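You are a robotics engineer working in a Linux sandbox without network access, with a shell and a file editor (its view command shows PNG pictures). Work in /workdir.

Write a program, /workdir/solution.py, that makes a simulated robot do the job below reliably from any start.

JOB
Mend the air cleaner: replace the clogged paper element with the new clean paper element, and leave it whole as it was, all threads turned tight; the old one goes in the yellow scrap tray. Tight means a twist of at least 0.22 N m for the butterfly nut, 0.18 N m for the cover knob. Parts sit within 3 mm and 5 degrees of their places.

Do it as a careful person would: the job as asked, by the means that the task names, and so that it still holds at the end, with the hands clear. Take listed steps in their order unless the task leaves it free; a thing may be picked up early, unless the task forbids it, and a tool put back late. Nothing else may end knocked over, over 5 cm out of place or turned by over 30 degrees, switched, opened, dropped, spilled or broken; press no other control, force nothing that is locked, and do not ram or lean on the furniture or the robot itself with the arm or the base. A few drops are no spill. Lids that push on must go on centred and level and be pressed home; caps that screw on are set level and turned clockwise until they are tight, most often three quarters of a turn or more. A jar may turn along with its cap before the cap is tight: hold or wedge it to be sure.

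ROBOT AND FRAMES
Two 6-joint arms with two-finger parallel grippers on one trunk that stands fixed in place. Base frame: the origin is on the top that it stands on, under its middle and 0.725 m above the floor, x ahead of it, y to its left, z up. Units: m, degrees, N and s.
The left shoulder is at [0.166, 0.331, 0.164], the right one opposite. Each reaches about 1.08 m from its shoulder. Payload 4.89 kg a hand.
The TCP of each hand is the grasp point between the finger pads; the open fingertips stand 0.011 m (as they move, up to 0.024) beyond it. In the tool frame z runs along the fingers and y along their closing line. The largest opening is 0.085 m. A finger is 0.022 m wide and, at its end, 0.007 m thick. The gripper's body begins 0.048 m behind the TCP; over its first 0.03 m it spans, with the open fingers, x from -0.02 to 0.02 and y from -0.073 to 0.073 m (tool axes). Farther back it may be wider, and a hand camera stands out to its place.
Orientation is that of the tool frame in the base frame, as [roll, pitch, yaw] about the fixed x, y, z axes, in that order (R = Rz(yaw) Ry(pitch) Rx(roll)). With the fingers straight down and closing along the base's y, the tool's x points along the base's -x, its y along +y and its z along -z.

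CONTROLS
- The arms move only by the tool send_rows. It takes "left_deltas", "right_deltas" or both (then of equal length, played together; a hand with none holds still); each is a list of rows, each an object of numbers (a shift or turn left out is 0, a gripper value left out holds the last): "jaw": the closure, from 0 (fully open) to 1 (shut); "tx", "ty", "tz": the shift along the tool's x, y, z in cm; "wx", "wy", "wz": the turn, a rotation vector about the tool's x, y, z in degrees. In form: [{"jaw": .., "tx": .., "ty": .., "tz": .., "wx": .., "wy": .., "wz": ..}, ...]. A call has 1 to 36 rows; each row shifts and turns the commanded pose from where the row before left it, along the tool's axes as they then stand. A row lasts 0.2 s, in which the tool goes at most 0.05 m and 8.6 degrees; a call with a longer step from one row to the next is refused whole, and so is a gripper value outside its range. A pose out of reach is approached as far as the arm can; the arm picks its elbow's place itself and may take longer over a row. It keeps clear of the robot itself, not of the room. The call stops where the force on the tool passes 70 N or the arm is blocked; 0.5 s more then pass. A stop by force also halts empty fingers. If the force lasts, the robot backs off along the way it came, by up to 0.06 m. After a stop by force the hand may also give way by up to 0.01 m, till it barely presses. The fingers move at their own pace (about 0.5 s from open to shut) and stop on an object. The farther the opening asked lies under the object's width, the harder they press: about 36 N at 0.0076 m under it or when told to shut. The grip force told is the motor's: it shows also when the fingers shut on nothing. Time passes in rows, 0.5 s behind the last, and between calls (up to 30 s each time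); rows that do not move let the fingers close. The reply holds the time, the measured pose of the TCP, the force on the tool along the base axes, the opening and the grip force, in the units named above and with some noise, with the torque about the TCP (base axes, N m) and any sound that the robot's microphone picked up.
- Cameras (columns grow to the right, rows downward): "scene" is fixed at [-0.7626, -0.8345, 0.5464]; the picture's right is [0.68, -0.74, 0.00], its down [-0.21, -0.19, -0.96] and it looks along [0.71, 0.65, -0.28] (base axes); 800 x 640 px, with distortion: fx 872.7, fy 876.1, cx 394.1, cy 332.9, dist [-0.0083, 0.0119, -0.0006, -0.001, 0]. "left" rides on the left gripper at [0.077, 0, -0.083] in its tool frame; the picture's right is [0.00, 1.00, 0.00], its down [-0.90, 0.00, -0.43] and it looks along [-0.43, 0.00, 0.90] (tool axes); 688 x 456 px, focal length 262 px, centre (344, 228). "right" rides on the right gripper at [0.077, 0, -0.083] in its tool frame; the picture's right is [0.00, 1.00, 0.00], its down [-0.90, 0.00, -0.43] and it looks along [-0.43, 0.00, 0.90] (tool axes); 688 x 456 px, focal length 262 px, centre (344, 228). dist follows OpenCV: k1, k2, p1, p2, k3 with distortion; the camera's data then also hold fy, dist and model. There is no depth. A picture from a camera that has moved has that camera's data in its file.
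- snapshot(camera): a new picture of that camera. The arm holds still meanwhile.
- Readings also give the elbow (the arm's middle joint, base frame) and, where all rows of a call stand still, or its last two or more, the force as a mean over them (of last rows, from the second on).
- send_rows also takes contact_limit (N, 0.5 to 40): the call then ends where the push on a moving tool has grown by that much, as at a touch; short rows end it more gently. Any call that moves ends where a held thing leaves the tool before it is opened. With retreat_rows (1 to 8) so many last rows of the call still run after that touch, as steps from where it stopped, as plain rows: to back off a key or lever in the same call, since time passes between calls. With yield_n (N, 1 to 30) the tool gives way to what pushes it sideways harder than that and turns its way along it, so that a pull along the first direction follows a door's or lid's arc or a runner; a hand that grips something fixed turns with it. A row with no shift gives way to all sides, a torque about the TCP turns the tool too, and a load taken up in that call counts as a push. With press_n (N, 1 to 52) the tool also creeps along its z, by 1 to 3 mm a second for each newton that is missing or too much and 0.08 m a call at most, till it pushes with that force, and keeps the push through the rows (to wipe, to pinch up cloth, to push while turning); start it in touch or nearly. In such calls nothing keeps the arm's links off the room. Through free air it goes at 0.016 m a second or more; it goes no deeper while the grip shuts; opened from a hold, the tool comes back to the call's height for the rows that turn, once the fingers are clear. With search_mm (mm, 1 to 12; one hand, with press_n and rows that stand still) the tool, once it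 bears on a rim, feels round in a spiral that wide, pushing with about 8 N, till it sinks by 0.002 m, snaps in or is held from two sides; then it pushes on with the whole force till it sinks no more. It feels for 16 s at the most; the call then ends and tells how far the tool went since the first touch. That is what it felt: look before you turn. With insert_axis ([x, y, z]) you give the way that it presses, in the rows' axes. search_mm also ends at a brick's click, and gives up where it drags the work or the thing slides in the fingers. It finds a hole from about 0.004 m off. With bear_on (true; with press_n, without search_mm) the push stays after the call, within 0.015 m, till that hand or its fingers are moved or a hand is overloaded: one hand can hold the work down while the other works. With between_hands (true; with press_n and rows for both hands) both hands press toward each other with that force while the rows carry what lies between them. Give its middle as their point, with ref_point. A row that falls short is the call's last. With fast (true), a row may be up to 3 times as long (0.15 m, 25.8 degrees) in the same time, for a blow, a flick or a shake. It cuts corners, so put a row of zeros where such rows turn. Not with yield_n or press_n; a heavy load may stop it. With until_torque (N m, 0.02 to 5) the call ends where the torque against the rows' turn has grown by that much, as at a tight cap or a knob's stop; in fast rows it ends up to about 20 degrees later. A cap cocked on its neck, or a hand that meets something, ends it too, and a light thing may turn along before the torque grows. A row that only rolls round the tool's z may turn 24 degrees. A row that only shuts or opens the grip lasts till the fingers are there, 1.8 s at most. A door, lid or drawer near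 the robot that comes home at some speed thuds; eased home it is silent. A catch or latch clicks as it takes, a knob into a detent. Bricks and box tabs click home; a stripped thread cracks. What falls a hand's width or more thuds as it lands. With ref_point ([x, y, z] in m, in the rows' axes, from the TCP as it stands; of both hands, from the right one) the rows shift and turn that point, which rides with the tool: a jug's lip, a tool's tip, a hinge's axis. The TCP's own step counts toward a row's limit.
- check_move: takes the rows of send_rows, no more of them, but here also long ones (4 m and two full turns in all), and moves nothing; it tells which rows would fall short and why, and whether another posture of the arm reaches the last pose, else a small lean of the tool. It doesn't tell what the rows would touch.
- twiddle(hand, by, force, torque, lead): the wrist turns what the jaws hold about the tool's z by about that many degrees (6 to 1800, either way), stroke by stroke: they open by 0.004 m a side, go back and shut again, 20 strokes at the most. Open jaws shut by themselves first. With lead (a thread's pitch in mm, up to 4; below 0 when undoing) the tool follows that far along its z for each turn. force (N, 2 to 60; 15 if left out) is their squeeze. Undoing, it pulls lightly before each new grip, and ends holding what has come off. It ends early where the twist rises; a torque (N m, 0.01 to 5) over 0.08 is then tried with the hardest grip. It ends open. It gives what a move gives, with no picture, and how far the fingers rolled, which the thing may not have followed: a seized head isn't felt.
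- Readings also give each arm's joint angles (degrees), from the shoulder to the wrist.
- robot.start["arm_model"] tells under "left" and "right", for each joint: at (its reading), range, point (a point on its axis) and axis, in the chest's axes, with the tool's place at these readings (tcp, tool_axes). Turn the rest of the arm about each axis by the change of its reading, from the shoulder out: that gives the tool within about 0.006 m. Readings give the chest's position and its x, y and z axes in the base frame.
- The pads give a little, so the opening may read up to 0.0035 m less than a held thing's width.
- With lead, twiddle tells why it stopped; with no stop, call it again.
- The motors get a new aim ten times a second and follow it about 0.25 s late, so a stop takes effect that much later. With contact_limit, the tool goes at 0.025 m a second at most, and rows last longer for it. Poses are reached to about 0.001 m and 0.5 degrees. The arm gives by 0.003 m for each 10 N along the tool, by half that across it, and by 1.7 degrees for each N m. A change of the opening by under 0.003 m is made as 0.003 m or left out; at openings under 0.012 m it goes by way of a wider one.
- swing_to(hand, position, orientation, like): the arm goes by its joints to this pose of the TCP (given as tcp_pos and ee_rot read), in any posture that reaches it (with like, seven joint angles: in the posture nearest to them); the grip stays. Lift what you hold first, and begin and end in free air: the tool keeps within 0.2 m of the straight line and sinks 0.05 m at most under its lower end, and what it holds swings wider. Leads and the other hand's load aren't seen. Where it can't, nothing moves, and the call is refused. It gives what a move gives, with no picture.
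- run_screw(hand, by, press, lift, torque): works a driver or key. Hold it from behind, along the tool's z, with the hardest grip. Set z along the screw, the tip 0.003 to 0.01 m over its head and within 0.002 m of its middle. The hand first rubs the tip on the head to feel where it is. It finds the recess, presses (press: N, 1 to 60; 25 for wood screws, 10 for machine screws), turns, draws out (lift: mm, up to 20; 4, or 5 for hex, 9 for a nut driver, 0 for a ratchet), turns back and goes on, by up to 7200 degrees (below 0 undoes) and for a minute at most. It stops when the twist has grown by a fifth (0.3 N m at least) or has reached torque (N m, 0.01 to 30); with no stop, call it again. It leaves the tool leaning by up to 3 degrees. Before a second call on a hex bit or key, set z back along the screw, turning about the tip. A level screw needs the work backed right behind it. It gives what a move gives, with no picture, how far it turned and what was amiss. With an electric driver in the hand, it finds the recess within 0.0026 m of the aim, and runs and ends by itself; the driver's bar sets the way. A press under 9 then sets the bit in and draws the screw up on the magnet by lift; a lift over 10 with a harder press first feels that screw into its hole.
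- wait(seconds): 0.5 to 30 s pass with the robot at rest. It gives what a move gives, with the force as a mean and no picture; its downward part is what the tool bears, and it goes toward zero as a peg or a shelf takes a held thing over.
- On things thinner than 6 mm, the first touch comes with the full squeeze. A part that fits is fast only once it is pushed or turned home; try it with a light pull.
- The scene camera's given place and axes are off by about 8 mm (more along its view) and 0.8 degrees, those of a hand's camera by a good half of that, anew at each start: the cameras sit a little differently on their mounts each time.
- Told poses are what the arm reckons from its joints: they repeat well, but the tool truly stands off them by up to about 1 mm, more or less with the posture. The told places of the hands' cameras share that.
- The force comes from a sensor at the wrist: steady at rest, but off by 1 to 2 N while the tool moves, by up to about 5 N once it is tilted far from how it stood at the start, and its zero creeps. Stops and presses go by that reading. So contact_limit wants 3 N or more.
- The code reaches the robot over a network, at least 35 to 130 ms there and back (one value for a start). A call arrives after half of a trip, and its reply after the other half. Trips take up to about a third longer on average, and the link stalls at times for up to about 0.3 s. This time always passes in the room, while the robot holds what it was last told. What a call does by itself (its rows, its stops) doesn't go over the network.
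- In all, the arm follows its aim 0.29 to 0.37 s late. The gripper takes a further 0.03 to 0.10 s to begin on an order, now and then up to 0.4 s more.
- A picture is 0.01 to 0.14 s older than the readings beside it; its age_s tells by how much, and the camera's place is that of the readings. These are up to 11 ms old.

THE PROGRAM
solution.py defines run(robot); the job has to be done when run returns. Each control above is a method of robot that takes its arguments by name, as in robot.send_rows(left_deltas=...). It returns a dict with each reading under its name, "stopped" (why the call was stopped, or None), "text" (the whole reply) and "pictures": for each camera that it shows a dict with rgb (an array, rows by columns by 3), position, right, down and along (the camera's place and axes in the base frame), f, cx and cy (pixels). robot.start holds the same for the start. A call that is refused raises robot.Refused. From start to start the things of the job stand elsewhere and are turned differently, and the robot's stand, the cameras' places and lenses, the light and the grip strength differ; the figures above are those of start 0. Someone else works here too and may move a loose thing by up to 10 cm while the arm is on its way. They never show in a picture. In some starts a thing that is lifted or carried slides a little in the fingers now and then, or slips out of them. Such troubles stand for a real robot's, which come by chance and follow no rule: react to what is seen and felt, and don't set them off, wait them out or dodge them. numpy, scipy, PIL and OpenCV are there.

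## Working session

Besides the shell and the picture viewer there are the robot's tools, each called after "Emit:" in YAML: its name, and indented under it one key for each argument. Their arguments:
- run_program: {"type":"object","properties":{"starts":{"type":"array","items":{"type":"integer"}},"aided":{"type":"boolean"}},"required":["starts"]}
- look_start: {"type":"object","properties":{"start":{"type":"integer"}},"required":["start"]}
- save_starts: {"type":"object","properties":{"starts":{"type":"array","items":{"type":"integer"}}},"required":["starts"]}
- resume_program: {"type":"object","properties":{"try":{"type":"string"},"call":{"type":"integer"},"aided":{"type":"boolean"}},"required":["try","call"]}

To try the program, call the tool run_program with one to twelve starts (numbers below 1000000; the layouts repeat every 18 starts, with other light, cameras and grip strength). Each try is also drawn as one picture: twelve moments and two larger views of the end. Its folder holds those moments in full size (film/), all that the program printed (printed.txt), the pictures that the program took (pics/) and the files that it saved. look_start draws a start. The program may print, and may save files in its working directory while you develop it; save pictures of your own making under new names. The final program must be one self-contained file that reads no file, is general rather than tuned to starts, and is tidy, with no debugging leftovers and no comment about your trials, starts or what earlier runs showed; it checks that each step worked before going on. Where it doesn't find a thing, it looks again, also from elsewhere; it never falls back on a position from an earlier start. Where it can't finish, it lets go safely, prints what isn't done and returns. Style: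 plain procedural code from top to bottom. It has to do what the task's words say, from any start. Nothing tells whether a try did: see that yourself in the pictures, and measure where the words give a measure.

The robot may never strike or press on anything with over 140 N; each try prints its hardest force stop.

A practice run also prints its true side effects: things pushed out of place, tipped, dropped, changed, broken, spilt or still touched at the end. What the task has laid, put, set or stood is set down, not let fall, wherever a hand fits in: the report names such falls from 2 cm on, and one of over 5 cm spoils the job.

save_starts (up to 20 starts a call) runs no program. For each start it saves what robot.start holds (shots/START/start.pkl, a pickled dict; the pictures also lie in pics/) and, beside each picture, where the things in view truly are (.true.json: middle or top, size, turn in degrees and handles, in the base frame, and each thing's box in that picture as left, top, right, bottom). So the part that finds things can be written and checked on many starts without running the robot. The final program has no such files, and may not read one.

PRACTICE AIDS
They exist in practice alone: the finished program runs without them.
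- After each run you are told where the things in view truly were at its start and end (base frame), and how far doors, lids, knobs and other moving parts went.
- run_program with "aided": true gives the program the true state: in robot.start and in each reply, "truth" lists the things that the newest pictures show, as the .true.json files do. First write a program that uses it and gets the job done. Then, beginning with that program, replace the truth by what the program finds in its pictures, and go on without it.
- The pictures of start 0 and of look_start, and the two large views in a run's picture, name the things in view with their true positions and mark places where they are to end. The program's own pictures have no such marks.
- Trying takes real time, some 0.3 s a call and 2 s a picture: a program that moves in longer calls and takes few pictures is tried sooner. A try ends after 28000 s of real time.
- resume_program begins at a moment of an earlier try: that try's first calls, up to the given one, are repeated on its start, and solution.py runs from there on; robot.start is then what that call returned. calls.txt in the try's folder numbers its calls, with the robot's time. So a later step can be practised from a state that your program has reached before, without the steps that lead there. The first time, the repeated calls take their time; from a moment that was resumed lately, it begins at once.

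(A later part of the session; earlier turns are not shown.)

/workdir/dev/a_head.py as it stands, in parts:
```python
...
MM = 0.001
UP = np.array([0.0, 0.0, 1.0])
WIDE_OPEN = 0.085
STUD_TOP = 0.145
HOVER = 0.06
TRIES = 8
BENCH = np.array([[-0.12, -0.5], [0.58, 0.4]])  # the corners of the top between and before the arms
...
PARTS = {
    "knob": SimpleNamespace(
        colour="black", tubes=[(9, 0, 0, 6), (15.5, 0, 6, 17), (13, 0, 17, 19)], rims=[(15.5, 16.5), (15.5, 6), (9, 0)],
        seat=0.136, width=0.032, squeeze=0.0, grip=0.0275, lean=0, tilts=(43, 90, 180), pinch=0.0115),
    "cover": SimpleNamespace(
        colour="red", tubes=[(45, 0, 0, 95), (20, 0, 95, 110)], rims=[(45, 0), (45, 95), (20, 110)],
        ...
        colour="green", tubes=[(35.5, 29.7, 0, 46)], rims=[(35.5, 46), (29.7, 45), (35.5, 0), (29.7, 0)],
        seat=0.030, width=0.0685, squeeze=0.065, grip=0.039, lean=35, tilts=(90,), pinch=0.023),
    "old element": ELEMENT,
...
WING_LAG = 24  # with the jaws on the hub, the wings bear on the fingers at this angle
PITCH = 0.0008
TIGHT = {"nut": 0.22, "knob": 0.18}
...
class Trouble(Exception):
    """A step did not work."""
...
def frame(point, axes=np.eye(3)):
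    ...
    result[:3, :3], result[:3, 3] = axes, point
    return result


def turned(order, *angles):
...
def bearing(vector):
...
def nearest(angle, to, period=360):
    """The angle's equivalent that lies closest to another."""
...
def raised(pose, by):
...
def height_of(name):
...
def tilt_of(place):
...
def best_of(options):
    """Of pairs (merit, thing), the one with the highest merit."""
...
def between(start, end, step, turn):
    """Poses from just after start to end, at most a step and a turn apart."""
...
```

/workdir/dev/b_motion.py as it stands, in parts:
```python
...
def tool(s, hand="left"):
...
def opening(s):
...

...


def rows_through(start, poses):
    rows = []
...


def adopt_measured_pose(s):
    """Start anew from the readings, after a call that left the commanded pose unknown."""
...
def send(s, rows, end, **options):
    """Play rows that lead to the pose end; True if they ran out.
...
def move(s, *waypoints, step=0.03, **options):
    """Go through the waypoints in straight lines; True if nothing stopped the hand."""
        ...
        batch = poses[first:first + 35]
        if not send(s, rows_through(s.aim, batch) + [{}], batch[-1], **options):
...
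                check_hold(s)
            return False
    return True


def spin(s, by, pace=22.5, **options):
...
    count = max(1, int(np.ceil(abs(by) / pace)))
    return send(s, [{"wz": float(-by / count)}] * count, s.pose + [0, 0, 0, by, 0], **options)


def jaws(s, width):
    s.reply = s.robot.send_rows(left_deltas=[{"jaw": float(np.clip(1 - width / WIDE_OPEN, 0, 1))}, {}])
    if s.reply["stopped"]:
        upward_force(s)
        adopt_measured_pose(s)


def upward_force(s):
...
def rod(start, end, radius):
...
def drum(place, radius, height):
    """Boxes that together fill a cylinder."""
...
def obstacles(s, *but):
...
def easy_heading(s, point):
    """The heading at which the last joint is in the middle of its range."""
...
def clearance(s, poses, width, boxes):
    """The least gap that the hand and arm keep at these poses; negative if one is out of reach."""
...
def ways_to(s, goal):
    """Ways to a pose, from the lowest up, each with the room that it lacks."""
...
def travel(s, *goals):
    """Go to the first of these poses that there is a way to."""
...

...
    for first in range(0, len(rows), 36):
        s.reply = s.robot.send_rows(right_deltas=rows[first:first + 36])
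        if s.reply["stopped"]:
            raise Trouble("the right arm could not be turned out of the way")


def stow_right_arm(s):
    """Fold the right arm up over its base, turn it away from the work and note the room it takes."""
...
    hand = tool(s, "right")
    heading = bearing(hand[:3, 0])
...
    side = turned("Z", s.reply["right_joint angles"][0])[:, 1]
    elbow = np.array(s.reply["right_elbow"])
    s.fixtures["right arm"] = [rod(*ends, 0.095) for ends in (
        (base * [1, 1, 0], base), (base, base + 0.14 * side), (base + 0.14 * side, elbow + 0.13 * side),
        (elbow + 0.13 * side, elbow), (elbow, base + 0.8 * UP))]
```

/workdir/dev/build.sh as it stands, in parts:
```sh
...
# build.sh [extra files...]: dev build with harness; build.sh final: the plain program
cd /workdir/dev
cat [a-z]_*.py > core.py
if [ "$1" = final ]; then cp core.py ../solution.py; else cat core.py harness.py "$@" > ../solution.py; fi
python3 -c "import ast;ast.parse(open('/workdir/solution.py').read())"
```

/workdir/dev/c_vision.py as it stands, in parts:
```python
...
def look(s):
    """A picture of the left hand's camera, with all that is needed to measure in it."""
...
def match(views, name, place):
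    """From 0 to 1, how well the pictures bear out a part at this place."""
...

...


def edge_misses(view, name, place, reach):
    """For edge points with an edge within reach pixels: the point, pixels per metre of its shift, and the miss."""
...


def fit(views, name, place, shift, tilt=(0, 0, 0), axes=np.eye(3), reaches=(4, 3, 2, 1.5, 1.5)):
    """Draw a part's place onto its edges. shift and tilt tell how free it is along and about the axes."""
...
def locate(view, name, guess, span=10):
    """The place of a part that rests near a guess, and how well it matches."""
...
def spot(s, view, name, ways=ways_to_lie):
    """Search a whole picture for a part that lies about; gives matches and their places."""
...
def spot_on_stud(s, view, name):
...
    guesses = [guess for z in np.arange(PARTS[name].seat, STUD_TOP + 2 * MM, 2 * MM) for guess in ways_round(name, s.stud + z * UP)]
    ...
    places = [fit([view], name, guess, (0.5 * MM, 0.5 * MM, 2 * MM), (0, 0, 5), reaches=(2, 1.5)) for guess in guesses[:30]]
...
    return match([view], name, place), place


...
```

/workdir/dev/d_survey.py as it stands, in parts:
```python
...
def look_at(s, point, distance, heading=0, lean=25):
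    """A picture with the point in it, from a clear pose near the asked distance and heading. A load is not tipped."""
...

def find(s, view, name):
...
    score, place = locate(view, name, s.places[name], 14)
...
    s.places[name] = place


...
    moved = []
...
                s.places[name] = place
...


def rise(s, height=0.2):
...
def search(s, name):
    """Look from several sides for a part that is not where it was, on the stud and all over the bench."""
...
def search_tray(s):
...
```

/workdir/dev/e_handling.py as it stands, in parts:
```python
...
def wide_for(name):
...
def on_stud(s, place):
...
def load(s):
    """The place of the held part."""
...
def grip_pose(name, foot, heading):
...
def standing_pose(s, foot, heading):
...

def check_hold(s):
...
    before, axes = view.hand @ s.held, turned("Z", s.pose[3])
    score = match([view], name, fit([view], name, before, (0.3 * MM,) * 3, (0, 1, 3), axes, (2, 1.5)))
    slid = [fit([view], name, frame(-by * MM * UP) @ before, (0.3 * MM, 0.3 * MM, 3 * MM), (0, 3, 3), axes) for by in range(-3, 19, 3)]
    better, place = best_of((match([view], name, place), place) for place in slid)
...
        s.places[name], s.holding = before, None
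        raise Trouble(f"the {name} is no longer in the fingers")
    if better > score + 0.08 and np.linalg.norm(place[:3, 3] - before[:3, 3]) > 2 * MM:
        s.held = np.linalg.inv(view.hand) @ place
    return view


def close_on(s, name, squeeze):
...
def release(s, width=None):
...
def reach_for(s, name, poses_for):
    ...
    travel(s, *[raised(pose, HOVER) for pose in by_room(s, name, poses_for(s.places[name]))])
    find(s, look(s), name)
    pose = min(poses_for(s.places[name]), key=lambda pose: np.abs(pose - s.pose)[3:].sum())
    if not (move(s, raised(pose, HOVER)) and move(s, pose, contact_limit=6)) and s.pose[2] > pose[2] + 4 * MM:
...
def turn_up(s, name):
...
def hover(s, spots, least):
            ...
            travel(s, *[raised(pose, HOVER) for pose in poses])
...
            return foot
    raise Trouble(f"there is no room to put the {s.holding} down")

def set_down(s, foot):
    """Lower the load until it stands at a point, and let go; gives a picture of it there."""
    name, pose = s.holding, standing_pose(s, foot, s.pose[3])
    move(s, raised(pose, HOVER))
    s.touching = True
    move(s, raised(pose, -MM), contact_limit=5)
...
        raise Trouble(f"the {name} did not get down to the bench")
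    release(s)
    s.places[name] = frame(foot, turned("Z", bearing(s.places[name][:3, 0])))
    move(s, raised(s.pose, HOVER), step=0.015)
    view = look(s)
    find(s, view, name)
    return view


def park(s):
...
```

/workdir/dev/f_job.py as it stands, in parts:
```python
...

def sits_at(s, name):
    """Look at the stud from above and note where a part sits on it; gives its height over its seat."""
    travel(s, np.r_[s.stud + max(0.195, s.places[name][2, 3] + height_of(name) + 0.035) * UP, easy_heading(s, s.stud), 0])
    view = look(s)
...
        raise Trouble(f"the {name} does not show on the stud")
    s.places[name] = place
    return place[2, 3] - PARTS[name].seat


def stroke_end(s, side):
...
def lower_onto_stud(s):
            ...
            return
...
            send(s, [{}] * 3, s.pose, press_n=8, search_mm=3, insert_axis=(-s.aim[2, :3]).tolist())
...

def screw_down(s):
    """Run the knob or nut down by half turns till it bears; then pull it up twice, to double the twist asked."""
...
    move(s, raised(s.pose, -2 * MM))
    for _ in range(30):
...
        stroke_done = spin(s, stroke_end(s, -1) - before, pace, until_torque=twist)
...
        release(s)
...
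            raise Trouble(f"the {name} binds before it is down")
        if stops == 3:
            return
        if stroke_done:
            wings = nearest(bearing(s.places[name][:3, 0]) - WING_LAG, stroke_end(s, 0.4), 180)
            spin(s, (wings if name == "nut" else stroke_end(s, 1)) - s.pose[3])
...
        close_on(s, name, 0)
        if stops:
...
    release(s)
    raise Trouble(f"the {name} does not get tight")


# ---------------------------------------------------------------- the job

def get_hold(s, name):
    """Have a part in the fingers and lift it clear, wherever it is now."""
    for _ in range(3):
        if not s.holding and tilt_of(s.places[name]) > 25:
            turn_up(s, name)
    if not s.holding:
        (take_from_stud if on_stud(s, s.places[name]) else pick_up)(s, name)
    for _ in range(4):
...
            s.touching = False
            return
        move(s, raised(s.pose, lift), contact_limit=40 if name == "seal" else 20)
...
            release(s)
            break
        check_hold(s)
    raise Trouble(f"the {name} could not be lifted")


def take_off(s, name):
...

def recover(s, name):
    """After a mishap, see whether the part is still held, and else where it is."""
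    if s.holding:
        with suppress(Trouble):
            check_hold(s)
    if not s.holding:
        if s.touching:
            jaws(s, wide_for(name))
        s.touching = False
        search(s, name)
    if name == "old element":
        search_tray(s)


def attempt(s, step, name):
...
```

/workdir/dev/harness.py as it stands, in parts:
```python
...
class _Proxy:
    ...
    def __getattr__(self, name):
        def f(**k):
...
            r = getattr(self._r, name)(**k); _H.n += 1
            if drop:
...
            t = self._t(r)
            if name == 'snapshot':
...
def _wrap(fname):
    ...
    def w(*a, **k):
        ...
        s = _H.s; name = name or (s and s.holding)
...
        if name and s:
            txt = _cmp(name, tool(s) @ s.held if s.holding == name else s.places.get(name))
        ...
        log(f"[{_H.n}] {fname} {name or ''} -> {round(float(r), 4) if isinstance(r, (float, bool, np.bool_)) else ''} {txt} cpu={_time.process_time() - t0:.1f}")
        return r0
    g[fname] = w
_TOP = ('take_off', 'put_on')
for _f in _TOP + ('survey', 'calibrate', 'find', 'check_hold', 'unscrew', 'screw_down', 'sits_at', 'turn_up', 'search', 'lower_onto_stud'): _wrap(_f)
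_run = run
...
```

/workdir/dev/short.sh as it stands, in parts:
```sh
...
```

```bash
cd /workdir/dev; cat > ed.py <<'E'
def sub(f, a, b):
    t = open('/workdir/dev/' + f).read()
    assert t.count(a) == 1, (f, t.count(a), a[:60])
    open('/workdir/dev/' + f, 'w').write(t.replace(a, b))
def fn(f, name, b):
    """Replace a whole top-level function."""
    import re
    t = open('/workdir/dev/' + f).read()
    m = re.search(r'^def ' + name + r'\(.*?(?=\n\n\n|\n*\Z)', t, re.S | re.M)
    assert m, (f, name)
    new = t[:m.start()] + b.strip('\n') + t[m.end():] if b else t[:m.start()] + t[m.end():].lstrip('\n')
    open('/workdir/dev/' + f, 'w').write(new)
E
cat > /tmp/e.py <<'E'
import sys; sys.path.insert(0,'/workdir/dev')
from ed import *
sub('a_head.py','TRIES = 6','TRIES = 8')
sub('a_head.py','squeeze=0.066','squeeze=0.065')
fn('b_motion.py','stow_right_arm','''
def move_right_hand(s, poses):
    rows = rows_through(tool(s, "right"), poses) + [{}] * 2
    for first in range(0, len(rows), 36):
        s.reply = s.robot.send_rows(right_deltas=rows[first:first + 36])
        if s.reply["stopped"]:
            raise Trouble("the right arm could not be turned out of the way")


def stow_right_arm(s):
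    """Fold the right arm up over its base, turn it away from the work and note the room it takes."""
    base = np.add(s.robot.start["arm_model"]["right"]["point"][0], s.reply["chest position"])
    hand = tool(s, "right")
    heading = bearing(hand[:3, 0])
    drawn_in = turned("Z", bearing(hand[:3, 3] - base)) @ [0.2, 0, 0.7 - base[2]]
    move_right_hand(s, between(np.r_[hand[:3, 3], heading, 0], np.r_[base + drawn_in, heading, 0], 0.03, 7))
    swings = np.linspace(0, -165 - s.reply["right_joint angles"][0], 34)
    move_right_hand(s, [np.r_[base + turned("Z", swing) @ drawn_in, heading + swing, 0] for swing in swings])
    side = turned("Z", s.reply["right_joint angles"][0])[:, 1]
    elbow = np.array(s.reply["right_elbow"])
    s.fixtures["right arm"] = [rod(*ends, 0.095) for ends in (
        (base * [1, 1, 0], base), (base, base + 0.14 * side), (base + 0.14 * side, elbow + 0.13 * side),
        (elbow + 0.13 * side, elbow), (elbow, base + 0.8 * UP))]
''')
sub('b_motion.py','''def rows_through(''','''def stopped_by(s, words):
    return words in (s.reply["stopped"] or "")


def rows_through(''')
sub('b_motion.py','''        if not send(s, rows_through(s.aim, batch) + [{}], batch[-1], **options):
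''','''        if not send(s, rows_through(s.aim, batch) + [{}], batch[-1], **options):
            if s.holding and stopped_by(s, "left the tool"):
                check_hold(s)
''')
fn('b_motion.py','spin','''
def spin(s, by, pace=22.5, **options):
    """Turn the upright hand about its own axis, anticlockwise as seen from above, by at most 36 paces."""
    by = np.clip(by, -36 * pace, 36 * pace)
    count = max(1, int(np.ceil(abs(by) / pace)))
    return send(s, [{"wz": float(-by / count)}] * count, s.pose + [0, 0, 0, by, 0], **options)
''')
fn('b_motion.py','jaws','''
def jaws(s, width):
    s.reply = s.robot.send_rows(left_deltas=[{"jaw": float(np.clip(1 - width / WIDE_OPEN, 0, 1))}, {}])
    if s.reply["stopped"]:
        upward_force(s)
        adopt_measured_pose(s)
''')
sub('c_vision.py','''    return best_of((match([view], name, place), place) for place in places)''','''    place = max(places, key=lambda place: match([view], name, place) - 0.004 * min(abs(place[2, 3] - PARTS[name].seat) / MM, 8))
    return match([view], name, place), place''')
sub('c_vision.py','"""The best match for a part at any height on the stud, and its place."""','"""The best match for a part at any height on the stud, and its place; near ties go to its seat."""')
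sub('c_vision.py','''def edge_misses(''','''def convincing(name):
    """The match from which a part counts as seen; the shiny nut shows fewer edges."""
    return 0.4 if name == "nut" else 0.55


def edge_misses(''')
fn('d_survey.py','find','''
def find(s, view, name):
    """Note the exact place of a part on the bench, which must be near its noted place."""
    score, place = locate(view, name, s.places[name], 14)
    if score < convincing(name) * (1 if tilt_of(place) < 25 else 0.75):
        raise Trouble(f"the {name} is not where it should be")
    s.places[name] = place


def note_moves(s, view):
    """Note the new places of tall parts that a picture shows to have been moved; gives their names."""
    moved = []
    for name, before in s.places.items():
        if name != s.holding and height_of(name) > 0.04 and not on_stud(s, before):
            score, place = best_of(spot(s, view, name, ways_round))
            if score > 0.65 and 0.012 < np.linalg.norm(place[:3, 3] - before[:3, 3]) < 0.13:
                s.places[name] = place
                moved.append(name)
    return moved
''')
fn('e_handling.py','check_hold','''
def check_hold(s):
    """Make sure that the load is still in the fingers, and note it if it has slid; gives the picture."""
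    name, view, grip = s.holding, look(s), s.reply["left_finger_force"]
    before, axes = view.hand @ s.held, turned("Z", s.pose[3])
    score = match([view], name, fit([view], name, before, (0.3 * MM,) * 3, (0, 1, 3), axes, (2, 1.5)))
    slid = [fit([view], name, frame(-by * MM * UP) @ before, (0.3 * MM, 0.3 * MM, 3 * MM), (0, 3, 3), axes) for by in range(-3, 19, 3)]
    better, place = best_of((match([view], name, place), place) for place in slid)
    view.score = max(score, better)
    if opening(s) < 0.0095 or (grip < 3 and max(score, better) < (0.55 if grip < 0.3 else 0.4)):
        s.places[name], s.holding = before, None
        raise Trouble(f"the {name} is no longer in the fingers")
    if better > score + 0.08 and np.linalg.norm(place[:3, 3] - before[:3, 3]) > 2 * MM:
        s.held = np.linalg.inv(view.hand) @ place
    return view
''')
sub('e_handling.py','''    if not find(s, look(s), name):
        raise Trouble(f"the {name} is not where it was")
''','''    find(s, look(s), name)
''')
sub('e_handling.py','''            check_hold(s)
            return foot''','''            if moved := note_moves(s, check_hold(s)):
                raise Trouble(f"the {moved[0]} has been moved")
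            return foot''')
fn('e_handling.py','set_down','''
def set_down(s, foot):
    """Lower the load until it stands at a point, and let go; gives a picture of it there."""
    name, pose = s.holding, standing_pose(s, foot, s.pose[3])
    move(s, raised(pose, HOVER))
    s.touching = True
    move(s, raised(pose, -MM), contact_limit=5)
    if load(s)[2, 3] > foot[2] + 0.016:
        if stopped_by(s, "force") and name != "old element":
            s.fixtures.setdefault("unknown", []).extend(drum(frame(foot), 0.03, load(s)[2, 3]))
        move(s, raised(pose, HOVER + 0.02), step=0.015)
        raise Trouble(f"the {name} did not get down to the bench")
    release(s)
    s.places[name] = frame(foot, turned("Z", bearing(s.places[name][:3, 0])))
    move(s, raised(s.pose, HOVER), step=0.015)
    view = look(s)
    find(s, view, name)
    return view
''')
fn('f_job.py','sits_at','''
def sits_at(s, name):
    """Look at the stud from above and note where a part sits on it; gives its height over its seat."""
    travel(s, np.r_[s.stud + max(0.195, s.places[name][2, 3] + height_of(name) + 0.035) * UP, easy_heading(s, s.stud), 0])
    view = look(s)
    note_moves(s, view)
    score, place = spot_on_stud(s, view, name)
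    if score < 0.75 * convincing(name):
        raise Trouble(f"the {name} does not show on the stud")
    s.places[name] = place
    return place[2, 3] - PARTS[name].seat
''')
sub('f_job.py','''        if opening(s) < PARTS[name].width - 0.008:
            break
''','')
sub('f_job.py','''if "force" in (s.reply["stopped"] or ""):''','''if stopped_by(s, "force"):''')
fn('f_job.py','screw_down','''
def screw_down(s):
    """Run the knob or nut down by half turns till it bears; then pull it up twice, to double the twist asked."""
    name, to_go, stops, twist = s.holding, s.turns[s.holding], 0, 0.14
    move(s, raised(s.pose, -2 * MM))
    for _ in range(30):
        before, pace = s.pose[3], 3 if stops else 5 if to_go < 1.7 else 12
        stroke_done = spin(s, stroke_end(s, -1) - before, pace, until_torque=twist)
        stops += stopped_by(s, "torque")
        to_go -= (before - s.pose[3]) / 360
        release(s)
        if stops and to_go > 1.5:
            raise Trouble(f"the {name} binds before it is down")
        if stops == 3:
            return
        if stroke_done:
            wings = nearest(bearing(s.places[name][:3, 0]) - WING_LAG, stroke_end(s, 0.4), 180)
            spin(s, (wings if name == "nut" else stroke_end(s, 1)) - s.pose[3])
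        move(s, grip_pose(name, s.stud + (PARTS[name].seat + max(to_go, 0) * PITCH) * UP, s.pose[3]))
        unloaded = s.reply["left_ft_torque"][2]
        close_on(s, name, 0)
        if stops:
            twist = max(2 * TIGHT[name] - (s.reply["left_ft_torque"][2] - unloaded), 0.1)
    release(s)
    raise Trouble(f"the {name} does not get tight")
''')
fn('f_job.py','get_hold','''
def get_hold(s, name):
    """Have a part in the fingers and lift it clear, wherever it is now."""
    for _ in range(3):
        if not s.holding and tilt_of(s.places[name]) > 25:
            turn_up(s, name)
    if not s.holding:
        (take_from_stud if on_stud(s, s.places[name]) else pick_up)(s, name)
    for _ in range(4):
        lift = (STUD_TOP if on_stud(s, load(s)) else 0) + 0.025 - load(s)[2, 3]
        if lift < 0.005:
            s.touching = False
            return
        move(s, raised(s.pose, lift), contact_limit=40 if name == "seal" else 20)
        if stopped_by(s, "force"):
            release(s)
            break
        check_hold(s)
    raise Trouble(f"the {name} could not be lifted")
''')
fn('f_job.py','recover','''
def recover(s, name):
    """After a mishap, see whether the part is still held, and else where it is."""
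    if s.holding:
        with suppress(Trouble):
            check_hold(s)
    if not s.holding:
        if s.touching:
            jaws(s, wide_for(name))
        s.touching = False
        search(s, name)
    if name == "old element":
        search_tray(s)
''')
sub('harness.py','''        txt = ''
''','''        txt = ''; r0 = r
        if fname == 'check_hold': r = r.score
''')
sub('harness.py','''        return r
    g[fname] = w''','''        return r0
    g[fname] = w''')
sub('harness.py','''            r = getattr(self._r, name)(**k); _H.n += 1
''','''            drop = name == 'send_rows' and 'inject' in globals() and inject(k)
            r = getattr(self._r, name)(**k); _H.n += 1
            if drop:
                r = self._r.send_rows(left_deltas=[{'jaw': _H.jaw}, {}]); _H.n += 1
                r['stopped'] = 'stopped in row 1 (left hand): the held thing left the tool'; log(f'[{_H.n}] !! INJECTED slip of {_H.s.holding} at {r["left_tcp_pos"]}')
            elif 'jaw' in k.get('left_deltas', [{}])[0]: _H.jaw = k['left_deltas'][0]['jaw']
''')
E
python3 /tmp/e.py
cat > inj.py <<'E'
_H.rng = None; _H.drops = 0
def inject(k):
    """Let the load slip at a random row of some carries."""
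    s = _H.s; rows = k.get('left_deltas')
    if not (s and s.holding and rows and 'tx' in rows[0]): return False
    if _H.rng is None: _H.rng = np.random.default_rng(int(abs(s.mount[0, 3]) * 1e9))
    path = sum(np.linalg.norm([r.get(q, 0) for q in ('tx', 'ty', 'tz')]) for r in rows)
    if path < 8 or 'contact_limit' in k or _H.drops >= 5 or _H.rng.random() > 0.35: return False
    i = _H.rng.integers(1, len(rows) - 1); rows = [dict(r) for r in rows[:i + 2]]
    rows[i]['jaw'] = float(max(0, 1 - (opening(s) + 0.008) / .085)); k['left_deltas'] = rows; _H.drops += 1
    return True
E
./build.sh
```

```text
(no output)
```

Emit:
run_program:
  starts: [1,4,12,14]
  aided: true

```text
start 1: the program ran to its end; ended at 601 s after 369 calls; force stops 0; side effects: none; picture: runs/020_start1/film.png
truly, at the start (base frame, m): clean paper element middle [0.185, 0.173, 0.026], turned 133.0 degrees; cleaner cover middle [0.02, 0.12, 0.081], turned -90.0 degrees; cover knob middle [0.02, 0.12, 0.146], turned -90.0 degrees; yellow scrap tray middle [0.17, -0.27, 0.015], turned -90.0 degrees; air cleaner leaflet middle [0.399, 0.197, 0.133], turned -100.0 degrees
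truly, at the end (base frame, m): clean paper element middle [0.02, 0.12, 0.052], turned 125.0 degrees; foam sleeve middle [0.415, -0.283, 0.023], turned 164.0 degrees; element lid middle [0.159, -0.041, 0.007], turned -156.0 degrees; rubber seal middle [0.199, 0.1, 0.005], turned -61.0 degrees; cleaner cover middle [0.34, -0.16, 0.055], turned -70.0 degrees; butterfly nut middle [0.16, 0.04, 0.009], turned -78.0 degrees; cover knob middle [0.139, 0.1, 0.01], turned 80.0 degrees; clogged paper element middle [0.17, -0.271, 0.03], turned -47.0 degrees; yellow scrap tray middle [0.17, -0.27, 0.015], turned -90.0 degrees
Trouble: the foam is not where it should be
Trouble: there is no clear way for the hand
Trouble: there is no clear way for the hand
Trouble: there is no clear way for the hand
Trouble: there is no clear way for the hand
Trouble: there is no clear way for the hand
Trouble: there is no clear way for the hand
Trouble: there is no clear way for the hand
<run_path>.Trouble: gave up on the foam

start 4: the program ran to its end; ended at 1158 s after 660 calls; force stops 1, the hardest at 70 N; side effects: none; picture: runs/020_start4/film.png
truly, at the start (base frame, m): clean paper element middle [0.139, 0.001, 0.026], turned 58.0 degrees; cleaner cover middle [0.02, 0.12, 0.081], turned -90.0 degrees; cover knob middle [0.02, 0.12, 0.146], turned -90.0 degrees; air cleaner leaflet middle [0.38, 0.252, 0.133], turned -101.0 degrees
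truly, at the end (base frame, m): cleaner cover middle [0.02, 0.119, 0.081], turned -87.0 degrees; cover knob middle [0.02, 0.12, 0.146], turned -141.0 degrees; clogged paper element middle [0.197, -0.178, 0.03], turned -83.0 degrees; air scrap top [0.196, -0.179, 0.004], turned -146.0 degrees; air cleaner leaflet middle [0.38, 0.252, 0.133], turned -101.0 degrees; yellow scrap tray middle [0.196, -0.179, 0.015], turned -146.0 degrees
Trouble: the lid is no longer in the fingers

start 12: the program ran to its end; ended at 1118 s after 626 calls; force stops 0; side effects: none; picture: runs/020_start12/film.png
truly, at the start (base frame, m): clean paper element middle [0.146, 0.005, 0.026], turned -143.0 degrees; cleaner cover middle [0.02, 0.12, 0.081], turned -90.0 degrees; cover knob middle [0.02, 0.12, 0.146], turned -90.0 degrees; air scrap top [0.181, -0.17, 0.004], turned -160.0 degrees
truly, at the end (base frame, m): cleaner cover middle [0.02, 0.119, 0.081], turned -89.0 degrees; cover knob middle [0.02, 0.12, 0.146], turned -126.0 degrees; clogged paper element middle [0.183, -0.169, 0.03], turned -84.0 degrees; air scrap top [0.181, -0.17, 0.004], turned -160.0 degrees; air cleaner leaflet middle [0.352, 0.17, 0.133], turned -91.0 degrees; yellow scrap tray middle [0.181, -0.17, 0.015], turned -160.0 degrees

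start 14: the program ran to its end; ended at 1158 s after 627 calls; force stops 0; side effects: none; picture: runs/020_start14/film.png
truly, at the start (base frame, m): clean paper element middle [0.222, -0.125, 0.026], turned -71.0 degrees; cleaner cover middle [0.02, 0.12, 0.081], turned -90.0 degrees; cover knob middle [0.02, 0.12, 0.146], turned -90.0 degrees; air scrap top [0.17, -0.27, 0.004], turned -90.0 degrees; air cleaner leaflet middle [0.244, 0.225, 0.133], turned -92.0 degrees
truly, at the end (base frame, m): cleaner cover middle [0.02, 0.121, 0.081], turned -88.0 degrees; cover knob middle [0.02, 0.12, 0.146], turned 156.0 degrees; clogged paper element middle [0.169, -0.272, 0.03], turned -44.0 degrees; air scrap top [0.17, -0.27, 0.004], turned -90.0 degrees; air cleaner leaflet middle [0.244, 0.225, 0.133], turned -92.0 degrees
```

```bash
cd /workdir/dev; cat > sh2.sh <<'E'
#!/bin/bash
./short.sh | sed -E "s/; the commanded.*//; s/c=\[[^]]*\] //; s/, 'insert_axis[^}]*//; s/'until_torque': /ut/; s/(0\.[0-9]{4})[0-9]+/\1/g; s/0\././g; s/, / /g" | cut -c1-${1:-150}
E
chmod +x sh2.sh; python3 rep.py 020 7; grep -B6 -A8 '!! find' ../runs/020_start1/log.txt | ./sh2.sh; echo; grep -B7 -A12 'lid is no longer' ../runs/020_start4/log.txt | ./sh2.sh; grep STOP ../runs/020_start4/log.txt | grep -v 'changed\|grew' | ./sh2.sh 220
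```

```text
020_start1 last: [364] >> put_on foam
    [368] !! find foam: Trouble('the foam is not where it should be')
    [369] !! search foam: Trouble('there is no clear way for the hand')
    [369] !! search foam: Trouble('there is no clear way for the hand')
    [369] !! search foam: Trouble('there is no clear way for the hand')
    [369] !! search foam: Trouble('there is no clear way for the hand')
    [369] !! search foam: Trouble('there is no clear way for the hand')
    [369] !! search foam: Trouble('there is no clear way for the hand')
020_start4 last: [568] >> put_on knob
    [264] check_hold nut -> 0.2793 tilt=0.7 err=[ 1.9 -0.1 -3.7] true tilt=0.0 held=[-1.1 -0.8 30.3]
    [397] !! check_hold None: Trouble('the lid is no longer in the fingers')
020_start12 last: [534] >> put_on knob
    [374] check_hold foam -> 0.5144 tilt=1.8 err=[-1.2 0.3 3. ] true tilt=0.0 held=[-18.6 -0.4 29.6]
020_start14 last: [537] >> put_on knob
    [131] check_hold knob -> 0.7244 tilt=0.8 err=[-0.5 0.4 -3.3] true tilt=0.0 held=[-2.1 -0.7 29. ]
    [267] check_hold nut -> 0.4337 tilt=0.2 err=[ 2.4 -2.5 -0.4] true tilt=1.0 held=[-1.5 1.8 27.5]
    [378] check_hold foam -> 0.6146 tilt=0.1 err=[ 0.5 -1.1 -3.3] true tilt=1.0 held=[-25.5 -0.1 37.4]
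    [381] check_hold foam -> 0.4175 tilt=0.2 err=[ 0.1 -0.5 -8.1] true tilt=1.0 held=[-25.5 -0.1 37.4]
 .363 send p=[.0201 .1198 .1957] y=108.9 F=[-.1 .3 -.8] Tz=.04 o=.0819 g=.1 
[364] sits_at new element -> .0013 tilt=.0 yaw=0 err=[-.3 .6 1.3] true tilt=0 yaw=125.0 age=0
[364] put_on new element -> tilt=.0 yaw=0 err=[-.3 .6 1.3] true tilt=0 yaw=125.0 age=0
[364] >> put_on foam
 .365 jaw .0850 p=[.0201 .1197 .1957] y=108.9 F=[-.1 .1 -.6] Tz=.05 o=.0847 g=.1 
 .367 send p=[.3174 -.3007 .0996] y=.0 F=[-.6 .3 -.6] Tz=.03 o=.0847 g=.0 
[368] !! find foam: Trouble('the foam is not where it should be')
 .369 send p=[.3183 -.2994 .2603] y=.0 F=[-.4 .7 -1.5] Tz=-.02 o=.0847 g=.0 
[369] !! search foam: Trouble('there is no clear way for the hand')
[369] !! search foam: Trouble('there is no clear way for the hand')
[369] !! search foam: Trouble('there is no clear way for the hand')
[369] !! search foam: Trouble('there is no clear way for the hand')
[369] !! search foam: Trouble('there is no clear way for the hand')
[369] !! search foam: Trouble('there is no clear way for the hand')
[369] !! search foam: Trouble('there is no clear way for the hand')

[389] find lid -> tilt=.0 yaw=60 err=[-.3 -.3 -.5] true tilt=0 yaw=-26.0 age=0
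 .390 send p=[.2797 -.0597 .0892] y=174.5 F=[-.1 -1.0 -.1] Tz=.01 o=.0526 g=.2 
 .391 send {cl6} p=[.28 -.0602 .0289] y=174.4 F=[-.3 -.7 .1] Tz=-.01 o=.0526 g=.1 
 .392 jaw .0000 p=[.28 -.0602 .029] y=174.5 F=[-.4 -.8 .1] Tz=.01 o=.0277 g=37.5 
 .393 send {cl20} p=[.2797 -.0601 .0533] y=174.5 F=[-.1 -.4 -.3] Tz=-.02 o=.0277 g=37.6 
[394] check_hold lid -> .7522 tilt=.0 yaw=60 err=[ .4 -.2 -.2] true tilt=0 yaw=-25.0 age=0 held=[ .2 -.1 29. ]
 .396 send p=[.28 -.0602 .1438] y=174.4 F=[-.4 -.6 -.2] Tz=-.02 o=.0 g=31.1 STOP the held thing left the tool
[397] !! check_hold None: Trouble('the lid is no longer in the fingers')
 .398 send p=[.2794 -.0599 .2593] y=174.4 F=[-.2 -.6 -.8] Tz=-.02 o=.0 g=3.5 
 .400 send p=[.2795 -.0591 .1822] y=129.4 F=[-.1 -.4 .5] Tz=-.02 o=.0 g=3.1 
 .403 send p=[.278 -.061 .1814] y=-16.7 F=[.3 -.4 -.2] Tz=-.03 o=.0 g=3.8 
 .406 send p=[.2805 -.0596 .1815] y=59.4 F=[-.4 -.6 .2] Tz=-.02 o=.0 g=3.3 
 .409 send p=[.2694 -.0518 .1102] y=83.6 F=[.1 -.7 .4] Tz=-.01 o=.0 g=3.7 
 .412 send p=[.2664 -.0521 .1101] y=128.4 F=[.1 -.6 -.3] Tz=-.01 o=.0 g=3.6 
 .415 send p=[.2658 -.0582 .1104] y=-141.1 F=[-.1 -.4 .2] Tz=-.03 o=.0 g=31.0 
[416] search lid -> .7709 tilt=.5 yaw=0 err=[-.1 -.7 -1. ] true tilt=0 yaw=-21.0 age=0
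[416] >> put_on lid
 .417 jaw .0530 p=[.2658 -.0582 .1104] y=-141.2 F=[.0 -.6 -.2] Tz=-.03 o=.0534 g=.0 
 .419 send p=[.2689 -.0555 .0879] y=-156.3 F=[-.2 -.5 .1] Tz=-.01 o=.0534 g=.1 
[420] find lid -> tilt=.0 yaw=0 err=[ . -.5 -1. ] true tilt=0 yaw=-21.0 age=0
 .379 send {'press_n': 8 'search_mm': 3} p=[.0202 .1179 .0643] y=109.1 F=[.8 .9 1.2] Tz=.0 o=.071 g=23.1 STOP sank [': [-.0004 -.0017 -.0006]']
 .396 send p=[.28 -.0602 .1438] y=174.4 F=[-.4 -.6 -.2] Tz=-.02 o=.0 g=31.1 STOP the held thing left the tool
 .431 send {'press_n': 8 'search_mm': 3} p=[.0198 .1207 .1044] y=108.5 F=[.3 -1.4 .4] Tz=-.03 o=.0269 g=37.8 STOP the force on the tool passed its limit at 70 N (the readings [': [-.0005 .0012 -.0011]']
 .473 send {'press_n': 8 'search_mm': 3} p=[.0196 .1198 .1306] y=-171.5 F=[.1 -1.4 .7] Tz=-.03 o=.0156 g=37.8 STOP sank [': [-.0005 .0009 -.0057]']
 .583 send {'press_n': 8 'search_mm': 3} p=[.0203 .1198 .1685] y=-171.6 F=[-.3 -1.5 .3] Tz=-.03 o=.032 g=37.8 STOP sank [': [.0001 .0005 -.0045]']
```

```bash
cd /workdir/dev; grep -B5 -A7 '^    .431 ' ../runs/020_start4/log.txt | ./sh2.sh 130; grep -B3 -A4 '^    .379 ' ../runs/020_start4/log.txt | ./sh2.sh 130; cat > t3.py <<'E'
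from off import *
sh=[x for x in shots('020_start1') if x['n']==368][0]
s,v=view_of(sh); print(s.pose, easy_heading(s,s.pose[:3])); s.pose[2]=.26
print(clearance(s,[s.pose],.085,obstacles(s)))
def tr(s,*g):
    print(len(g))
    for q in g[:3]: print(q,[round(l,3) for l,w in ways_to(s,q)][:12])
core.travel=tr
look_at(s,s.places['foam'][:3,3]+.046*UP,.27,0,10)
ims=[]
for run,n,name in (('020_start14',378,'foam'),('020_start14',381,'foam'),('020_start12',374,'foam'),('020_start4',264,'nut'),('020_start14',131,'knob'),('020_start14',267,'nut')):
    sh=[x for x in shots(run) if x['n']==n][0]; s,v=view_of(sh); t=true_of(sh,name)
    p=frame(np.array(t['centre'])-UP*(.017 if name=='nut' else height_of(name))/2, turned('Z',t['yaw']))
    ims.append(draw(v,[(name,p)],crop=400,zoom=2 if name=='foam' else 3))
sheet(ims,3)
E
python3 t3.py
```

```text
[425] check_hold lid -> .7456 tilt=.0 yaw=0 err=[-.1 1. -.1] true tilt=0 yaw=-21.0 age=0 held=[-.1 .4 28.4]
 .427 send p=[.0192 .119 .1925] y=108.5 F=[.3 -.6 -.1] Tz=-.01 o=.0269 g=37.6 
[428] check_hold lid -> .7083 tilt=.2 yaw=-95 err=[-.1 .1 1.7] true tilt=0 yaw=-116.0 age=0 held=[ .2 -.3 26.3]
 .429 send p=[.02 .1192 .1794] y=108.5 F=[-.3 -.6 .0] Tz=-.01 o=.0269 g=37.4 
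 .430 send {cl7} p=[.0201 .1195 .1377] y=108.5 F=[-.1 -.5 -.5] Tz=-.04 o=.0269 g=37.8 STOP touch
 .431 send {'press_n': 8 'search_mm': 3} p=[.0198 .1207 .1044] y=108.5 F=[.3 -1.4 .4] Tz=-.03 o=.0269 g=37.8 STOP the force on the
 .432 send {cl7} p=[.0198 .1207 .1044] y=108.5 F=[.1 -.2 .4] Tz=-.03 o=.0269 g=37.7 STOP touch
[432] lower_onto_stud lid -> tilt=.2 yaw=-95 err=[-.5 -.2 -.4] true tilt=0 yaw=-117.0 age=0 held=[ .2 -.3 26.3]
 .433 jaw .0530 p=[.0198 .1207 .1043] y=108.5 F=[-.1 -.6 -.2] Tz=-.03 o=.053 g=.2 
 .434 send p=[.0196 .121 .1656] y=108.5 F=[-.5 -.7 -.6] Tz=-.03 o=.053 g=.0 
 .436 send p=[.0198 .1196 .1948] y=108.5 F=[-.2 -.6 -.3] Tz=-.05 o=.053 g=.0 
[437] sits_at lid -> .0003 tilt=.0 yaw=0 err=[ .5 -.3 -.2] true tilt=0 yaw=-117.0 age=0
[437] put_on lid -> tilt=.0 yaw=0 err=[ .5 -.3 -.2] true tilt=0 yaw=-117.0 age=0
[376] check_hold foam -> .6797 tilt=.3 yaw=-5 err=[ .7 -.7 -1.1] true tilt=0 yaw=-95.0 age=0 held=[-22.4 -.3 32.2]
 .377 send p=[.0201 .1193 .1921] y=108.5 F=[.1 .1 1.2] Tz=-.03 o=.0655 g=1.4 
 .378 send {cl7} p=[.0201 .1192 .1126] y=108.5 F=[.4 -.3 .7] Tz=-.03 o=.0706 g=16.4 STOP touch
 .379 send {'press_n': 8 'search_mm': 3} p=[.0202 .1179 .0643] y=109.1 F=[.8 .9 1.2] Tz=.0 o=.071 g=23.1 STOP sank [': [-.0004 -.0
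 .380 send {cl7} p=[.0199 .1179 .0665] y=109.1 F=[.3 .1 .7] Tz=.0 o=.071 g=22.8 
[380] lower_onto_stud foam -> tilt=.2 yaw=-4 err=[-.3 -1.2 -4.7] true tilt=0 yaw=-94.0 age=0 held=[-22.4 -.3 32.2]
 .381 jaw .0850 p=[.0199 .1179 .0665] y=109.1 F=[.1 .0 .3] Tz=-.02 o=.0846 g=.1 
 .382 send p=[.0199 .1182 .165] y=109.1 F=[.5 -.3 .4] Tz=.0 o=.0846 g=.0 
[ 0.3188 -0.2993  0.099  -0.1162 35.    ] 119.88377215967105
0.003063965268599006
22
[  0.3179  -0.2978   0.2143 119.8838  10.    ] [np.float64(0.034), 1.008, 1.008, 1.008, 1.008, 1.008, 1.008, 1.008, 1.008, 1.008, 1.008, 1.008]
[  0.3034  -0.2725   0.2114 119.8838   0.    ] [np.float64(0.032), np.float64(0.021), 1.008, 1.008, 1.008, np.float64(0.059), np.float64(0.048), 1.008, 1.008, 1.008, 1.008, 1.008]
[  0.3179  -0.2978   0.2143 119.8838  10.    ] [np.float64(0.034), 1.008, 1.008, 1.008, 1.008, 1.008, 1.008, 1.008, 1.008, 1.008, 1.008, 1.008]
```

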